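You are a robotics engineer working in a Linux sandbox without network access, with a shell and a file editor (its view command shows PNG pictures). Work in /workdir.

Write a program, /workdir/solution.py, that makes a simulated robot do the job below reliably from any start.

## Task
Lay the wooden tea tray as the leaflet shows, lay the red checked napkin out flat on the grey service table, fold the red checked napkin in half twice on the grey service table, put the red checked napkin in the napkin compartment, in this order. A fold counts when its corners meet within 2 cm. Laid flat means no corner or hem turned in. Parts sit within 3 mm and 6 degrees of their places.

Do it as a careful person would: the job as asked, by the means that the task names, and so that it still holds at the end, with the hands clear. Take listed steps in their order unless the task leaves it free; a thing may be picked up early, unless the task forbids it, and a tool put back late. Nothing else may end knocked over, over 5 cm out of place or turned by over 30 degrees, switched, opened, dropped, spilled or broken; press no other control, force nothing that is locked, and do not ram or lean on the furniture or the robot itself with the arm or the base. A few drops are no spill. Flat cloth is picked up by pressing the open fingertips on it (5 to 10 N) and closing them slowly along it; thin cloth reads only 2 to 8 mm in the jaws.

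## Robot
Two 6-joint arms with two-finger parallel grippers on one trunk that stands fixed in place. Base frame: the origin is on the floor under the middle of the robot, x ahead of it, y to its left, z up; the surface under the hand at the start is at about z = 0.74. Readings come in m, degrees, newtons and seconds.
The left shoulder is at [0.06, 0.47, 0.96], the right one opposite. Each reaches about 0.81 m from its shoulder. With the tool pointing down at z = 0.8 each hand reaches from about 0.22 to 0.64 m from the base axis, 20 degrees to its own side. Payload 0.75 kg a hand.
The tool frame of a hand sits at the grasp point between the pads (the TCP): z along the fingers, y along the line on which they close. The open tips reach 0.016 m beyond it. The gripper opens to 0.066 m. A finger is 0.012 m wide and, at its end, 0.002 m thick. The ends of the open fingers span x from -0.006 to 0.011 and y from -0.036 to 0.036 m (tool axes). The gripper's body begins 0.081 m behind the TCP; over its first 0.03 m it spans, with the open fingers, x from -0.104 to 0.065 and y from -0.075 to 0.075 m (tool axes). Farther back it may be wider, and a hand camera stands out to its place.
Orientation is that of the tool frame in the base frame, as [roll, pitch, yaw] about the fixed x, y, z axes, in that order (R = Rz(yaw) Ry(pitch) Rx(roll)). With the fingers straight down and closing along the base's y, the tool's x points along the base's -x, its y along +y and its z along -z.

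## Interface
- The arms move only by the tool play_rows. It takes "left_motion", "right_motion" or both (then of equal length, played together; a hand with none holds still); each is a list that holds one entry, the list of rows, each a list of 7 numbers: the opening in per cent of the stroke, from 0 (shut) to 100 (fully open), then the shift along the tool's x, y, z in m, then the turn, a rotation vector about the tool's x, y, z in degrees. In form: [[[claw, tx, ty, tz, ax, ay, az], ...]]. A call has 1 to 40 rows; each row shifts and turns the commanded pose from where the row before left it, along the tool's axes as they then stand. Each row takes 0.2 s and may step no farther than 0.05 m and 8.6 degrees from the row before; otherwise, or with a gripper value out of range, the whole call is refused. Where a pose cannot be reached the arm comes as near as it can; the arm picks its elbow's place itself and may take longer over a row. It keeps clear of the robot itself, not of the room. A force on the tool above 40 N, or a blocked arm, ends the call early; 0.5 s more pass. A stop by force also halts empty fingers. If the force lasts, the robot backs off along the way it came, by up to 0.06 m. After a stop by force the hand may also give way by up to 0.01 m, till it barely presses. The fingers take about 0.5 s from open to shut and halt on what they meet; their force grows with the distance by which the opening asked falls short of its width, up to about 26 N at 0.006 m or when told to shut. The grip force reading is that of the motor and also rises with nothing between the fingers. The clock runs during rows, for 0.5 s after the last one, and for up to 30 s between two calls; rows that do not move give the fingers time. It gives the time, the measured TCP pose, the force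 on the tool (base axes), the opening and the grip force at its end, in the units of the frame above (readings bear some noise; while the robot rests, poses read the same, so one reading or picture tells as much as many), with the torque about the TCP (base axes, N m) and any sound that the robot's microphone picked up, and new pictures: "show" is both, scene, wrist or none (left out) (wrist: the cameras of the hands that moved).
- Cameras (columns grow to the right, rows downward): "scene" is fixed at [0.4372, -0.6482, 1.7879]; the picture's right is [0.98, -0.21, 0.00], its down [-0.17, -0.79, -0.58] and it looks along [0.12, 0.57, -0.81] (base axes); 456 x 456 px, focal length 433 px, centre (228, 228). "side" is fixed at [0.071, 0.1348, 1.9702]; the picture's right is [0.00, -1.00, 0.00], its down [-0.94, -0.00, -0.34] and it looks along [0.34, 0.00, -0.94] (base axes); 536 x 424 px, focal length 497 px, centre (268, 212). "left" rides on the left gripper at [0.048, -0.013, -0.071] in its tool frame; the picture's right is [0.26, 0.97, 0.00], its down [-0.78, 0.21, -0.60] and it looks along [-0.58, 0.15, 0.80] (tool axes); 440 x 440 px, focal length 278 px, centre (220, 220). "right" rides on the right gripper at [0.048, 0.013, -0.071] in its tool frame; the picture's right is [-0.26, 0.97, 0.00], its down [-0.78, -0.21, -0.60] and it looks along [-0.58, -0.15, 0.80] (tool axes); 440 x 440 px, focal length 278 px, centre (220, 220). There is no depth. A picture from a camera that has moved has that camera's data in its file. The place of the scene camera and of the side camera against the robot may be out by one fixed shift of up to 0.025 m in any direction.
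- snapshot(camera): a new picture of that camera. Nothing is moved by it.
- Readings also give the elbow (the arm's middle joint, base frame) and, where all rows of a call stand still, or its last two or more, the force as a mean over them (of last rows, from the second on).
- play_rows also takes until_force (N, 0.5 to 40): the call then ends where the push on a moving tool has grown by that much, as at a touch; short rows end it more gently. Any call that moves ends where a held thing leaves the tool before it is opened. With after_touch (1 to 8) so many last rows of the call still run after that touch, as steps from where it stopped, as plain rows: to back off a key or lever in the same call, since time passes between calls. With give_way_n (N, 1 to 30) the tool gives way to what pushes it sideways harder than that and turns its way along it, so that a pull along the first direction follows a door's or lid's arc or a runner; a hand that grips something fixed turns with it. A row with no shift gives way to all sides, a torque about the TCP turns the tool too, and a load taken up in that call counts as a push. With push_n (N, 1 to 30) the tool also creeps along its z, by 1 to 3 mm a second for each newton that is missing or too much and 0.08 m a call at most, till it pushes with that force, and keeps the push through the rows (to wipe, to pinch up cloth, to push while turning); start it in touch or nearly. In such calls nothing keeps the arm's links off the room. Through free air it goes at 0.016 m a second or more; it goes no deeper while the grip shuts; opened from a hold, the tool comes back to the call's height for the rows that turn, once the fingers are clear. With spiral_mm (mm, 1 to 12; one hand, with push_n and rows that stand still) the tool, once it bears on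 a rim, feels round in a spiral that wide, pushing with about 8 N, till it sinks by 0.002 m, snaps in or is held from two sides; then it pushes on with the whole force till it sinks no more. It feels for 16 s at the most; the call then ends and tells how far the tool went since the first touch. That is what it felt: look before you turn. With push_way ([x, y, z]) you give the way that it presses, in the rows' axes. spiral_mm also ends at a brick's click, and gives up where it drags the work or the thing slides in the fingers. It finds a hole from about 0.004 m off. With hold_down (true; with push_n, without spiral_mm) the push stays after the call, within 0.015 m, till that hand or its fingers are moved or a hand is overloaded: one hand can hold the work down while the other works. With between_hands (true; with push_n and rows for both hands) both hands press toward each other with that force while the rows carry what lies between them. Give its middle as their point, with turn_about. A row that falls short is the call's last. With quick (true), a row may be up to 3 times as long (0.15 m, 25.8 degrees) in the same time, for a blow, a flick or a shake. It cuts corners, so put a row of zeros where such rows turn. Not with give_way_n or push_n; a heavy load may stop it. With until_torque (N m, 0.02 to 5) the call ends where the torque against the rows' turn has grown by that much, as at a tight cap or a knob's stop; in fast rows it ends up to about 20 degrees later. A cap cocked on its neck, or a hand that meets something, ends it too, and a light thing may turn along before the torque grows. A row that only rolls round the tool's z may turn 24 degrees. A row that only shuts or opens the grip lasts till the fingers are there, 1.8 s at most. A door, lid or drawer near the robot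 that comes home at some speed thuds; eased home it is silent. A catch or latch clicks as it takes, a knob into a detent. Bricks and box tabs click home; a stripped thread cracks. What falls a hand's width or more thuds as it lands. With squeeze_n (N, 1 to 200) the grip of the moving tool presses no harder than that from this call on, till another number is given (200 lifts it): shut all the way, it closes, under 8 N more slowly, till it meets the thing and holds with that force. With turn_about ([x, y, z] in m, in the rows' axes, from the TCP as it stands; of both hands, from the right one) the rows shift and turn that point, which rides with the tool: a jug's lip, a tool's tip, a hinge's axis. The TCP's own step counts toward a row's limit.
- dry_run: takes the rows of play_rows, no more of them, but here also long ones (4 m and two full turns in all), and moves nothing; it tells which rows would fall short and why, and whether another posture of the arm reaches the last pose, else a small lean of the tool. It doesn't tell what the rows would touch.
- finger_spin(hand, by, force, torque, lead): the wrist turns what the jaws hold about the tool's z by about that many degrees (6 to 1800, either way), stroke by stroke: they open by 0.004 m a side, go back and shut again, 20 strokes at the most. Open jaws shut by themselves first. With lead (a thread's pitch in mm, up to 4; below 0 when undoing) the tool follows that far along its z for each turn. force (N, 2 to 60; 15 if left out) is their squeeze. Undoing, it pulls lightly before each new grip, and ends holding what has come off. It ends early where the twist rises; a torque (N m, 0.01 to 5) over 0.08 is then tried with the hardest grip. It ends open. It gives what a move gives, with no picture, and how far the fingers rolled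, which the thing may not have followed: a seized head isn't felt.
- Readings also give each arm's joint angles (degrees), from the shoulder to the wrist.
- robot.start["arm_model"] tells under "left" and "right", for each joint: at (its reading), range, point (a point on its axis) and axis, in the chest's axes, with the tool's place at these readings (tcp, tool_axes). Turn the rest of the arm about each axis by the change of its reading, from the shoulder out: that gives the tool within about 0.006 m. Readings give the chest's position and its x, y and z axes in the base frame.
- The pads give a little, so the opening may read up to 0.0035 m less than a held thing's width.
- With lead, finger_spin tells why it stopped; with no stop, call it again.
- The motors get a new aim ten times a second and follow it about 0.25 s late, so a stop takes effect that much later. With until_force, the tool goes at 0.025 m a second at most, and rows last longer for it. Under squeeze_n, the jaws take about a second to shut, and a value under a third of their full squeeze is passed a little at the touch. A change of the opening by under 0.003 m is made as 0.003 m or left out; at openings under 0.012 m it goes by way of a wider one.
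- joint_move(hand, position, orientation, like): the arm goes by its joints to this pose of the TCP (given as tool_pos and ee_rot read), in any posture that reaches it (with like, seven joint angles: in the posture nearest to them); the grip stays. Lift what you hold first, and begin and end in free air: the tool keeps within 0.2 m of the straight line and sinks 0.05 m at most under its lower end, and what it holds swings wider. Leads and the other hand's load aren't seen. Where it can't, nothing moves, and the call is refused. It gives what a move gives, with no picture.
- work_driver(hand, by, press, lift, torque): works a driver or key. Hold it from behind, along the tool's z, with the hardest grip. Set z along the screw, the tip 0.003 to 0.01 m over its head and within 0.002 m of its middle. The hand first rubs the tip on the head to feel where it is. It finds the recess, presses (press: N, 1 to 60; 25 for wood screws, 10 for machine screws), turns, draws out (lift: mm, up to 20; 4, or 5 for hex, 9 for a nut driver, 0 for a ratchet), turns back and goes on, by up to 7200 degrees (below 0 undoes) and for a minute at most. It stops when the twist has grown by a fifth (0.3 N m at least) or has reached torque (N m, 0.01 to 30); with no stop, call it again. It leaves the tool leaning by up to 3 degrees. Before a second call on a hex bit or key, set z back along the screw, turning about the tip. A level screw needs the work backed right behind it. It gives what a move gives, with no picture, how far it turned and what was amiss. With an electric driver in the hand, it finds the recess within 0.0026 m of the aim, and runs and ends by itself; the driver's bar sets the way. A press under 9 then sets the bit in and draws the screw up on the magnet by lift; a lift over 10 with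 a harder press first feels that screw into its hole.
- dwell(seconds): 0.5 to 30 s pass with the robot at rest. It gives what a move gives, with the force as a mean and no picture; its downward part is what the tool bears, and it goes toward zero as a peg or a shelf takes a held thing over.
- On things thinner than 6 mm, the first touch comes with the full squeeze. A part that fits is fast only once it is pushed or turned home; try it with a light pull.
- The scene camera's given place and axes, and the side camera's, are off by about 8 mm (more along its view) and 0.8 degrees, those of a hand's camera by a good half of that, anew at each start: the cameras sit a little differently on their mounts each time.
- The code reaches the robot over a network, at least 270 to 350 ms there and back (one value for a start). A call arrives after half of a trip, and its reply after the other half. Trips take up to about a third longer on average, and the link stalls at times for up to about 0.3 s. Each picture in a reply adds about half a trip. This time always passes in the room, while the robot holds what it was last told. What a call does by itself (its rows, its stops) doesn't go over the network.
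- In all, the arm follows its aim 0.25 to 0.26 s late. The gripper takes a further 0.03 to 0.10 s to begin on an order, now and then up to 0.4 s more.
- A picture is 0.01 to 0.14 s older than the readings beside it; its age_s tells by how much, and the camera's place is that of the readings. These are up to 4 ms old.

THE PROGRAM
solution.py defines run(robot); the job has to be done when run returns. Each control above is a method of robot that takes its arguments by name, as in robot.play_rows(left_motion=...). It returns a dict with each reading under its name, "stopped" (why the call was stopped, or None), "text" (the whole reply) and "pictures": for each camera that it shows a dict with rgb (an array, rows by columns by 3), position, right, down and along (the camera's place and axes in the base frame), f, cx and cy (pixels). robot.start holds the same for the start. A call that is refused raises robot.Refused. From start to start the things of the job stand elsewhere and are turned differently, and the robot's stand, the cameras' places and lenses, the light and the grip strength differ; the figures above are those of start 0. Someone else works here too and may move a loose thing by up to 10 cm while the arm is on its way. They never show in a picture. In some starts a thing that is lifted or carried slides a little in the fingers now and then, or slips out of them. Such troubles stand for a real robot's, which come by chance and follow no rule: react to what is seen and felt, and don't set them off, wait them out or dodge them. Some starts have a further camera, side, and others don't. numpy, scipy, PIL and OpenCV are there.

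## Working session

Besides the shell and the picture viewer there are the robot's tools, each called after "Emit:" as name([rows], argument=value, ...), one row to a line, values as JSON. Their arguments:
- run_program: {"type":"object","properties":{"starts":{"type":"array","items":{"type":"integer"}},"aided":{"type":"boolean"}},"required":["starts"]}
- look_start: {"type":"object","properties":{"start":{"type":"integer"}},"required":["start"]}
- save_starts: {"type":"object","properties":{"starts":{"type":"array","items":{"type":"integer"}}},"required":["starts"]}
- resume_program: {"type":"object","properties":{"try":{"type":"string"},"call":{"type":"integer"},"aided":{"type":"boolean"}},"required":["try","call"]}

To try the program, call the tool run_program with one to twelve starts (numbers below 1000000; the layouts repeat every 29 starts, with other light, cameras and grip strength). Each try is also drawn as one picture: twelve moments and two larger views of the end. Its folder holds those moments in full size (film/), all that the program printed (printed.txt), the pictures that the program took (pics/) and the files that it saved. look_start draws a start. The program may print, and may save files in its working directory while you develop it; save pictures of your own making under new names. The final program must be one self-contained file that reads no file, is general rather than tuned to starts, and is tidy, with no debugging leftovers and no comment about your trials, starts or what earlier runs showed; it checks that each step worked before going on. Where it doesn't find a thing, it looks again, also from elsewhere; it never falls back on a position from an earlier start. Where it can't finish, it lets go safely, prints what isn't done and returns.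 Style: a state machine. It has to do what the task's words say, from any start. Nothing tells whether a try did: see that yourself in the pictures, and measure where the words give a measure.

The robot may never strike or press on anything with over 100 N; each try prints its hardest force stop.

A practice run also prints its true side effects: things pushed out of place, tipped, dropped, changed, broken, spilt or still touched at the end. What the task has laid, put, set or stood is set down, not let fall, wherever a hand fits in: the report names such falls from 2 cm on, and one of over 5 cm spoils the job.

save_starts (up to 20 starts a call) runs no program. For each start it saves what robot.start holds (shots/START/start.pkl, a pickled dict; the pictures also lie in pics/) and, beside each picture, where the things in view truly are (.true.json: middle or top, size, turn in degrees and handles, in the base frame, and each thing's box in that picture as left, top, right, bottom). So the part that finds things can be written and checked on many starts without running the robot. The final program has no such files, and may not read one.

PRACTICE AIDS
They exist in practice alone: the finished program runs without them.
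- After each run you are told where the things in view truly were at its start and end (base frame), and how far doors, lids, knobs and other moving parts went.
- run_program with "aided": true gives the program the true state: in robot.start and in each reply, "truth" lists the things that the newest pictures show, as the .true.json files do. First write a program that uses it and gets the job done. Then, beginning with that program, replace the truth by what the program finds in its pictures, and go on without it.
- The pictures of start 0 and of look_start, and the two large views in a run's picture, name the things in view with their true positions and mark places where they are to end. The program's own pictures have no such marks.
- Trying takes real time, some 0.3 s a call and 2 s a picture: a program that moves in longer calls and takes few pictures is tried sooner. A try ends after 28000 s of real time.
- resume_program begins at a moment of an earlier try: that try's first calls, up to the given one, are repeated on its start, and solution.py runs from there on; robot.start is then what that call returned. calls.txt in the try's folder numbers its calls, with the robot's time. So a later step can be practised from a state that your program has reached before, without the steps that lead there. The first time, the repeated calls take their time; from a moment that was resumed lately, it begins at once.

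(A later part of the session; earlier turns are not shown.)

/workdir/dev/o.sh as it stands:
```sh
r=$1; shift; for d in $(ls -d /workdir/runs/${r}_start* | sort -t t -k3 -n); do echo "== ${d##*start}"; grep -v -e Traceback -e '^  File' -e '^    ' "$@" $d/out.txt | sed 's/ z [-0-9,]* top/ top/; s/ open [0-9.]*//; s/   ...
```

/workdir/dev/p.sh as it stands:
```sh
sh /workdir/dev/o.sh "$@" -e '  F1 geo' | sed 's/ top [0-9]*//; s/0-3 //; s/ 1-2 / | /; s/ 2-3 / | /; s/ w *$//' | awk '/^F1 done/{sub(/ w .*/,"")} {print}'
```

```bash
cd /workdir/dev; sh p.sh 031 -e ' bal ' | head -220
```

```text
== 8
far 0.007 anchor 0 flat 0
 F1 land 0,0 0,1 w 23 20
F1 done -4,6 | -2,7
 F2 strip 16 land -1,4 seen 4,2 along -1,2 shut -1,3 w 61 36 len 143
lay -8,-10 | -4,4 | 3,-9 max 13 Z 1,3,2,1 w 55 36
F2 done -8,-11 | -4,4 | 3,-9 max 14 Z 1,3,2,1
sq in -7,-12 | -5,3 | 4,-4 max 14 Z 1,4,2,1
 swept 10,41,0 lean 22 moved 36,41,42,37
sq out -7,-12 | -4,3 | 4,-4 max 14 Z 1,4,2,1
sq done -7,-12 | -4,3 | 4,-4 max 14 Z 1,4,2,1
 moved 33,38,39,34
C lift -7,-12 | -6,1 | 2,-2 max 14 Z 1,4,2,1 w 18
C low -7,-7 | -11,1 | 2,5 max 15 Z 7,10,9,7 w 18
C done -8,-7 | -11,1 | 1,5 max 15 Z 7,10,9,7
 in box 3,13 t 269
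== 9
far 0.014 anchor 1 flat 0
 F1 land 0,-1 0,-1 w 12 24
F1 done -5,6 | -2,7
 F2 strip 15 land 2,0 seen 1,-1 along -1,-1 shut 1,0 w 32 40 len 137
lay -18,-20 | -2,13 | 2,1 max 38 Z 1,2,1,1 w 20 36
F2 done -18,-20 | -2,13 | 2,0 max 38 Z 1,3,1,1
 anchor clr 22
sq in -18,-12 | -4,11 | 3,1 max 29 Z 1,3,1,1
 swept 14,39,1 lean 28 moved 23,14,16,15
sq out -23,-14 | -4,12 | 3,0 max 34 Z 1,3,1,1
sq done -23,-14 | -4,13 | 3,0 max 35 Z 1,3,1,1
 moved 16,10,10,10
C lift -21,-15 | -5,12 | 1,-1 max 31 Z 1,3,1,1 w 16
C low -19,-8 | -18,3 | 3,10 max 28 Z 7,10,8,7 w 16
C done -19,-8 | -17,3 | 3,10 max 28 Z 7,10,8,7
 in box -3,11 t 268
== 15
far 0.018 anchor 0 flat 1
 F1 land 0,-3 2,3 -1,-1 -1,-3 w 13 19
F1 done -6,5 | -3,5
 F2 strip 15 land 1,4 seen -2,-1 along 0,1 shut -1,4 w 45 22 len 134
lay -4,-7 | -3,8 | 7,-6 max 12 Z 1,4,2,1 w 19 22
F2 done -4,-8 | -4,8 | 8,-7 max 12 Z 1,4,2,1
sq in -4,-3 | -3,3 | 8,0 max 12 Z 0,3,1,1 w 0
 swept 7,44,0 lean 26 moved 38,35,40,33
sq out -4,-6 | -2,6 | 6,-4 max 11 Z 1,3,2,1 w 0
sq done -4,-6 | -2,6 | 6,-4 max 11 Z 1,3,2,1
 moved 34,33,35,32
 spine hidden
C lift -4,-7 | -9,4 | 7,-4 max 11 Z 1,4,2,1 w 16
C low -3,-10 | -43,-4 | 0,5 max 46 Z 7,10,26,15 w 13
C done -3,-10 | -41,-5 | 0,5 max 44 Z 7,10,26,15
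 in box 9,22 t 269
== 17
far 0.007 anchor 1 flat 1
 F1 land 1,0 3,-1 w 14 22
F1 done -5,5 | -1,5
 F2 strip 15 land 0,1 seen 4,-1 along -2,0 shut -2,0 w 67 39 len 145
lay -6,-7 | 2,-9 | -1,6 max 14 Z 1,3,2,1 w 22 34
F2 done -5,-9 | 2,-8 | 0,5 max 15 Z 1,3,2,1
 anchor clr 21
sq in -8,-1 | -1,-3 | 3,2 max 11 Z 1,4,2,1 w 0
 swept 6,43,0 lean 28 moved 34,28,23,26
sq out -8,3 | 0,-9 | 2,5 max 12 Z 1,1,2,1 w 0
sq done -9,2 | 1,-8 | 1,4 max 13 Z 1,1,2,1
 moved 19,7,7,8
C lift -9,1 | -8,-11 | 2,5 max 14 Z 1,2,2,1 w 17
C low -7,-1 | -14,-11 | 3,7 max 18 Z 7,9,8,7 w 17
C done -7,-1 | -14,-12 | 4,7 max 18 Z 7,9,8,7
 in box -2,5 t 268
== 21
far 0.014 anchor 0 flat 0
 F1 land -1,2 -4,3 w 22 24
F1 done -4,6 | -1,7
 F2 strip 15 land -1,3 seen 5,3 along 1,3 shut -1,4 w 78 19 len 136
lay -27,43 | 0,23 | 21,-29 max 87 Z 1,2,1,0 w 78 19
F2 done -27,43 | 0,22 | 22,-28 max 86 Z 1,2,1,0
sq in -28,38 | 4,23 | 19,-28 max 81 Z 1,1,2,1
 swept 7,42,0 lean 12 moved 18,24,23,23
sq out -28,38 | 3,23 | 20,-28 max 82 Z 1,2,1,0
sq done -28,38 | 3,23 | 20,-28 max 82 Z 1,2,1,0
 moved 18,24,23,23
C lift -30,34 | -5,22 | 22,-27 max 80 Z 1,2,1,0 w 19
C low -47,-7 | -17,19 | 23,-27 max 73 Z 6,8,7,6 w 19
C done -47,-7 | -17,18 | 24,-27 max 74 Z 6,8,7,6
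 in box -7,6 t 269
== 25
far 0.018 anchor 1 flat 0
 F1 land 2,0 1,0 w 21 21
F1 done -4,7 | -2,7
 F2 strip 15 land 0,3 seen -2,-1 along -2,1 shut -1,3 w 30 30 len 131
 ! lay 10 []
lay -9,-8 | -4,8 | 2,-2 max 16 Z 1,4,1,1 w 18 27
F2 done -9,-8 | -4,8 | 2,-3 max 15 Z 1,4,1,1
 anchor clr 21
sq in -8,-4 | -3,5 | 7,2 max 16 Z 1,3,1,1
 swept 15,38,0 lean 28 moved 32,30,33,28
sq out -9,-7 | -1,6 | 2,-1 max 16 Z 1,4,1,1
sq done -9,-7 | -1,6 | 2,-1 max 16 Z 1,4,1,1
 moved 20,19,21,19
C lift -10,-8 | -5,6 | 2,1 max 17 Z 1,4,1,1 w 18
C low -10,-6 | -12,1 | 4,13 max 24 Z 7,10,8,7 w 18
C done -10,-6 | -12,1 | 4,13 max 24 Z 7,10,8,7
 in box 3,11 t 269
== 37
far 0.007 anchor 0 flat 1
 F1 land 0,-1 -2,-1 w 0 19
lib.Trouble: no pinch
== 38
far 0.014 anchor 1 flat 1
 F1 land 1,1 1,0 w 14 19
F1 done -6,5 | -2,5
 F2 strip 15 land 2,2 seen -1,2 along -1,-1 shut 2,1 w 43 37 len 134
lay -9,-6 | -4,0 | 4,-21 max 21 Z 1,2,1,1 w 22 34
F2 done -9,-6 | -4,-1 | 4,-20 max 21 Z 1,2,1,1
 anchor clr 20
sq in -10,-4 | -4,-2 | 5,-5 max 15 Z 1,2,2,1 w 0
 swept 7,39,0 lean 28 moved 17,29,30,15
sq out -11,-8 | -4,-1 | 4,-23 max 24 Z 1,2,1,1 w 0
sq done -11,-8 | -4,-1 | 4,-23 max 24 Z 1,2,1,1
 moved 7,6,6,9
C lift -10,-11 | -11,0 | 3,-22 max 23 Z 1,2,1,1 w 17
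C low -11,-13 | -30,-3 | 3,-17 max 34 Z 7,8,7,7 w 17
C done -11,-13 | -28,-3 | 3,-17 max 32 Z 7,8,7,7
 in box 2,6 t 269
== 44
far 0.018 anchor 0 flat 0
 F1 land -1,-1 -2,-1 w 16 22
F1 done -7,6 | -3,5
 F2 strip 12 land -2,-1 seen -1,-2 along 1,-1 shut -4,-2 w 22 36 len 133
lay -4,-3 | -3,4 | 3,0 max 8 Z 1,3,2,1 w 21 36
F2 done -4,-3 | -2,4 | 2,0 max 8 Z 1,3,2,1
sq in -5,-4 | -3,3 | 2,2 max 10 Z 0,3,1,1
 swept 7,48,1 lean 22 moved 34,36,37,35
sq out -5,-4 | -2,4 | 2,0 max 10 Z 1,4,2,1
sq done -5,-4 | -2,4 | 2,0 max 10 Z 1,4,2,1
 moved 32,33,33,33
C lift -5,-5 | -6,3 | 2,0 max 9 Z 1,4,2,1 w 16
C low -6,-5 | -13,2 | 3,5 max 13 Z 7,10,8,7 w 16
C done -6,-5 | -12,1 | 3,5 max 13 Z 7,10,8,7
 in box 3,10 t 269
== 46
far 0.007 anchor 1 flat 0
 F1 land 0,0 -1,0 w 15 23
F1 done -4,6 | -1,7
 F2 strip 15 land 1,0 seen 2,-2 along 1,1 shut -1,1 w 32 46 len 144
lay -8,-16 | -2,-4 | 1,5 max 23 Z 1,3,2,1 w 33 39
F2 done -7,-16 | -2,-4 | 2,4 max 22 Z 1,3,2,1
 anchor clr 22
sq in -10,-5 | -2,-4 | 2,4 max 15 Z 0,3,2,1
 swept 10,39,0 lean 28 moved 26,15,15,15
sq out -10,-5 | -2,-4 | 2,4 max 15 Z 1,3,2,1
sq done -11,-6 | -2,-4 | 1,4 max 16 Z 1,3,2,1
 moved 14,4,4,4
C lift -10,-9 | 0,-2 | -1,7 max 18 Z 1,3,3,1 w 28
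C low -6,-10 | 0,1 | -2,9 max 21 Z 7,10,9,7 w 29
C done -6,-10 | 1,0 | -2,9 max 20 Z 7,10,9,7
 in box -9,-7 t 268
== 50
far 0.014 anchor 0 flat 1
 F1 land 1,-1 1,-2 w 22 18
F1 done -6,6 | -2,6
 F2 strip 14 land -1,3 seen 1,1 along 1,1 shut -1,2 w 110 106 len 136
lay -7,-3 | -2,0 | 3,5 max 13 Z 1,4,2,1 w 16 36
F2 done -7,-3 | -3,0 | 3,5 max 13 Z 1,4,2,1
sq in -6,0 | -2,0 | 6,3 max 12 Z 1,3,2,1 w 0
 swept 3,41,-1 lean 16 moved 34,29,29,31
sq out -5,-1 | -2,-1 | 7,6 max 14 Z 1,3,2,1 w 0
sq done -5,-1 | -2,-1 | 7,6 max 14 Z 1,3,2,1
 moved 29,27,28,27
C lift -6,-4 | -7,0 | 5,6 max 15 Z 1,4,2,1 w 16
C low -7,-5 | -11,-2 | 5,9 max 18 Z 7,10,8,7 w 16
C done -7,-5 | -11,-2 | 6,9 max 19 Z 7,10,8,7
 in box 0,10 t 269
== 54
far 0.018 anchor 1 flat 1
 F1 land -4,0 4,0 -1,1 -1,1 w 21 23
F1 done -4,6 | 0,6
 F2 strip 16 land 0,0 seen -2,-4 along 1,3 shut -2,-1 w 49 49 len 128
lay -9,-7 | -4,-2 | 0,4 max 14 Z 1,5,2,1 w 21 23
F2 done -8,-8 | -7,-2 | -1,6 max 16 Z 1,5,2,1
 anchor clr 23
sq in -7,-3 | -3,1 | 4,2 max 12 Z 0,5,3,1 w 0
 swept 9,41,0 lean 28 moved 37,31,28,32
sq out -7,-2 | -3,1 | 4,7 max 14 Z 1,4,2,1 w 0
sq done -7,-1 | -3,2 | 4,7 max 14 Z 1,4,3,1
 moved 25,23,19,18
C lift -8,-2 | -8,0 | 4,9 max 16 Z 1,4,2,1 w 18
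C low -7,-4 | -9,-1 | 2,12 max 18 Z 7,10,8,7 w 21
C done -7,-4 | -8,-1 | 2,12 max 18 Z 7,10,8,7
 in box 0,4 t 269
```

```bash
cd /workdir/dev; cat xv.py; cat e3.py
```

```text
"""napkin experiments: fingers levelled by feel, lay variants"""
from xu import *
def tips(arm): return arm.pose(toe(arm.pose.R)+np.array([[0,-.5,0],[0,.5,0]])*arm.opening)[:,2]
def rock(rig,angles,pressed):
    rows={}
    for hand,angle in angles.items():
        axes,claw=rig[hand].pose.R,100*rig[hand].claw/FULL_OPENING; roll=axes.T@unit(np.cross(axes[:,1],UP))*angle; t=toe(axes)
        rows[hand]=[[claw,*(t-turn(roll)@t),*roll]]+2*[[claw]+6*[0]]
    rig.play(rows,**pressed)
def slope(arm): return np.degrees(np.diff(tips(arm))[0]/arm.opening)
class X6(X5):
    def T(s,h): P=s.rig[h].pose; return np.array(s.r.last[h+'_wrist_torque'])@unit(np.cross(P.R[:,1],UP))
    def press(s,goals,w,push):
        rig=s.rig; rig.settle({h:g.raised(.014) for h,g in goals.items()},within=.0015,tries=2); paths={}
        for h,g in goals.items():
            out=unit(level(g.p-SHOULDERS[h])); paths[h]=[g.raised(.006),g.turned(turn(.8*np.cross(UP,out)),g(TIP)).shifted(-.003*out-.004*UP)]
        rig.follow(paths,step=.005,rest=1); pressed={"push_n":push,"push_way":unit(sum(-g.R[2] for g in goals.values())).tolist()}
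        rig.grip(goals,w,3,**pressed); return pressed
    def balance(s,G,pressed):
        rig=s.rig; H={h:[] for h in G}; log={h:[] for h in G}
        for k,to in enumerate((1.6,-1.6)):
            rock(rig,{h:to*1.12-slope(rig[h]) for h in G},pressed)
            for h in G: H[h].append(tips(rig[h])[k]); log[h].append(s.T(h))
        want={h:float(np.clip(np.degrees((H[h][1]-H[h][0])/rig[h].opening),-1.3,1.3)) for h in G}
        for k in range(3):
            e={h:want[h]-slope(rig[h]) for h in G}
            if max(map(abs,e.values()))<.15: break
            rock(rig,{h:(x+.15*np.sign(x)*(k==0 or x<0))*(abs(x)>=.15) for h,x in e.items()},pressed)
        print('  bal',*['%s %.2f %.2f T %.2f %.2f %.2f'%(h[0],want[h],slope(rig[h]),*log[h],s.T(h)) for h in G])
    def land(s,G,w,push,across,tol=.0025):
        rig=s.rig; A=dict(G); log=[]
        for k in range(3):
            pressed=s.press(A,w,push); err={h:(rig[h].pose(toe(G[h].R))-G[h](toe(G[h].R)))@across for h in G}; log.append(mm(err.values()))
            if max(map(abs,err.values()))<tol or k==2: break
            A={h:A[h].shifted(-.7*err[h]*across) for h in G}; rig.follow({h:[rig[h].pose.raised(.014)] for h in G},step=.01)
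        if abs(G[list(G)[0]].R[2,1])<.01: s.balance(G,pressed)
        else: level_fingers(rig,G,pressed)
        log.append(mm([(rig[h].pose(toe(G[h].R))-G[h](toe(G[h].R)))@across for h in G])); return pressed,log
    def fold1(s,x,y,w=.045,shift=(0,0)):
        rig=s.rig; C=s.C()[[1,2,0,3]]
        span=Span(None,0,0,(0,8)).through(C[2:].mean(0),C[:2].mean(0)); span.length-=.03; near=heading(span.bearing+90)
        s.run([span.poses(.2)],'pinch',opening=w,step=.045)
        E=s.aim(span,w,dict(left=(.01,.018),right=(.004,.016)),{h:(near,0) for h in HANDS})
        span=span.through(E['left'][0]-.006*span.outward('left')+shift[0]*near,E['right'][0]-.012*span.outward('right')+shift[1]*near)
        G={h:span.upright(h) for h in HANDS}; pressed,log=s.land(G,w,6,near); s.close(G,pressed,dict(left=0,right=0))
        span=span.through(*[rig[h].pose(toe(G[h].R)) for h in HANDS]); s.run([span.poses(.03)],'pinch',opening=0,step=.01)
        print('  F1 land',*log,'w',*[round(rig[h].opening*1e4) for h in HANDS])
        if min(rig[h].opening for h in HANDS)<.0007: raise Trouble('no pinch')
        end=replace(span,centre=np.array([x,y,0]),bearing=90,leans=(2,20)); way=EX
        s.run([replace(span,leans=(4,18)).poses(.17)],'F1 up',step=.025)
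        P=s.lay(end,way,((.26,.165),(.21,.145),(.16,.128),(.10,.09),(.04,.037),(0,.012)),tag='F1')
        s.release(P,way); s.say('F1 done')
    def swing(s,span,head,end_at,tension):
        way=heading(head); end=replace(span,centre=np.array([*end_at,0]),bearing=head-90,length=span.length+tension); top=end.centre-.225*way
        s.run([span.poses(.18)]+[replace(span,centre=span.centre+f*(level(top-span.centre)),bearing=span.bearing+f*(end.bearing-span.bearing),length=span.length+f*tension).poses(.18) for f in(.25,.5,.75)],'F2 up',step=.025)
        return end,way
    def lay3(s,end,way,tag,roll=(5,25),lean=(0,0),tilt=0,tension=0,drift=0,kind='B',hang=False):
        prof,step=PROF[kind]; sg=np.sign(np.cross(heading(end.bearing),-UP)@-way); u=heading(end.bearing)
        end=replace(end,leans=tuple(np.add(end.leans,lean)),length=end.length+tension)
        K=[{h:s.rolled(replace(end,centre=end.centre-d*way-drift*d*u),h,z+(tilt*min(1,d/.11)/2*(1 if h=='left' else -1)),sg*r*min(1,.5+i/8)) for h,r in zip(HANDS,roll)} for i,(d,z) in enumerate(prof)]
        s.run([{h:K[0][h].raised(.016) for h in HANDS},K[0]],tag,step=.025,rest=2)
        if hang: s.say('hang',end.bearing)
        s.run(K[1:],tag,step=step,rest=1); s.say(tag,end.bearing); return K[-1]
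    def off(s,P,end,way,tag='F2'):
        s.release(P,way); s.run([{'left':P['left'].shifted(np.array([0.03,.12,.2])),'right':viewpoint(s.rig['right'],at_height(end.centre-.09*way,TABLE_Z),.24,0,0)}],tag+' off',step=.045,opening=FULL_OPENING,rest=1,show=True)
        s.say(tag+' done',end.bearing,None)
    def square(s,anchor,flat,depth=.03,tag='sq'):
        rig=s.rig; s.r.tag=tag; C=s.C() if not MOCK else np.array([[.47,0,.74]]*4); p=np.array([C[:,0].min()-.012,C[:,1].min()-.014,TABLE_Z]); w=0 if flat else .03
        if not flat: p=p-w/2*EX
        def make(q,l): return standing_on(q,facing(0,l*.7)).turned(turn(l*.7*EX),q) if flat else standing_on(q,facing(90,l))
        l=next(l for l in range(28 if anchor else 4,50,2) if all(fine('right',P) for P in(make(p,l).raised(.03),make(p+(depth+.02)*Y,l))))
        G=make(p,l)
        if anchor:
            q=np.array([C[:,0].min()-.035,C[:,1].mean()+.135,TABLE_Z+.004]); A=next((A for A in(standing_on(q,facing(90,-a)) for a in range(6,40,2)) if clearance({'left':A,'right':G.shifted((depth+.016)*Y)})>.018 and clearance({'left':A,'right':G.raised(.04)})>.018 and fine('left',A)),None)
            if A is None: raise Trouble('no anchor')
            print('  anchor clr',round(clearance({'left':A,'right':G.shifted((depth+.014)*Y)})*1000))
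            rig.travel('left',A.raised(.04),opening=.03,rest=1); pr=s.press({'left':A},.03,5); rig.grip(['left'],.03,1,hold_down=True,**pr)
        rig.travel('right',G.raised(.04),opening=w,rest=1); rig.settle({'right':G.raised(.012)},within=.002,tries=1)
        rig.go('right',G.raised(-.004),step=.005,rest=1); pr={'push_n':3,'push_way':(-G.R[2]).tolist()}; rig.grip(['right'],w,2,**pr); p0=rig['right'].pose(TIP)
        d=rig['right'].pose.R.T@Y*(depth+.018)/8; c=100*w/FULL_OPENING; st=rig.play({'right':[[c,*d,0,0,0]]*8+[[c]+6*[0]]},**pr)
        print('  swept',mm(rig['right'].pose(TIP)-p0),'lean',l,st or '','moved',mm(s.C()[:,1]-C[:,1]) if s.say(tag+' in',90) is None else '')
        P=rig['right'].pose; rig.go('right',P.shifted(-.01*Y+.008*UP),P.shifted(-.03*Y+.06*UP),step=.01); s.say(tag+' out',90)
        if anchor: rig.go('left',A.raised(.02),A.raised(.15),step=.02); rig.park('left')
        rig.travel('right',viewpoint(rig['right'],at_height(C.mean(0)+[-.05,.08,0],TABLE_Z),.24,0,0),opening=FULL_OPENING,rest=1,show=True); s.say(tag+' done',90,None); print('  moved',mm(s.C()[:,1]-C[:,1]))
from xv import X6,start_no,MOCK
STARTS=[8,9,15,17,21,25,37,38,44,46,50,54]
def run(robot):
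    s=X6(robot); s.calib(); k=STARTS.index(start_no())
    far=(.007,.014,.018)[k%3]; tight=s.tray.p[0]<.41; anchor=k%2; flat=(k//2)%2
    print('far',far,'anchor',anchor,'flat',flat)
    s.fold1(max(.44,s.edge+.18),.06)
    span=s.pinch2(.05,far,-.0015,bias=(.001,-.001)); end,way=s.swing(span,180,(.32 if tight else .335,.07),.002)
    s.off(s.lay3(end,way,'lay',tilt=.02),end,way); s.rig.park('left')
    s.square(anchor,flat)
    s.carry(replace(end,centre=np.array([end.centre[0],s.N()['centre'][1],0])),180,.026,.015)
```

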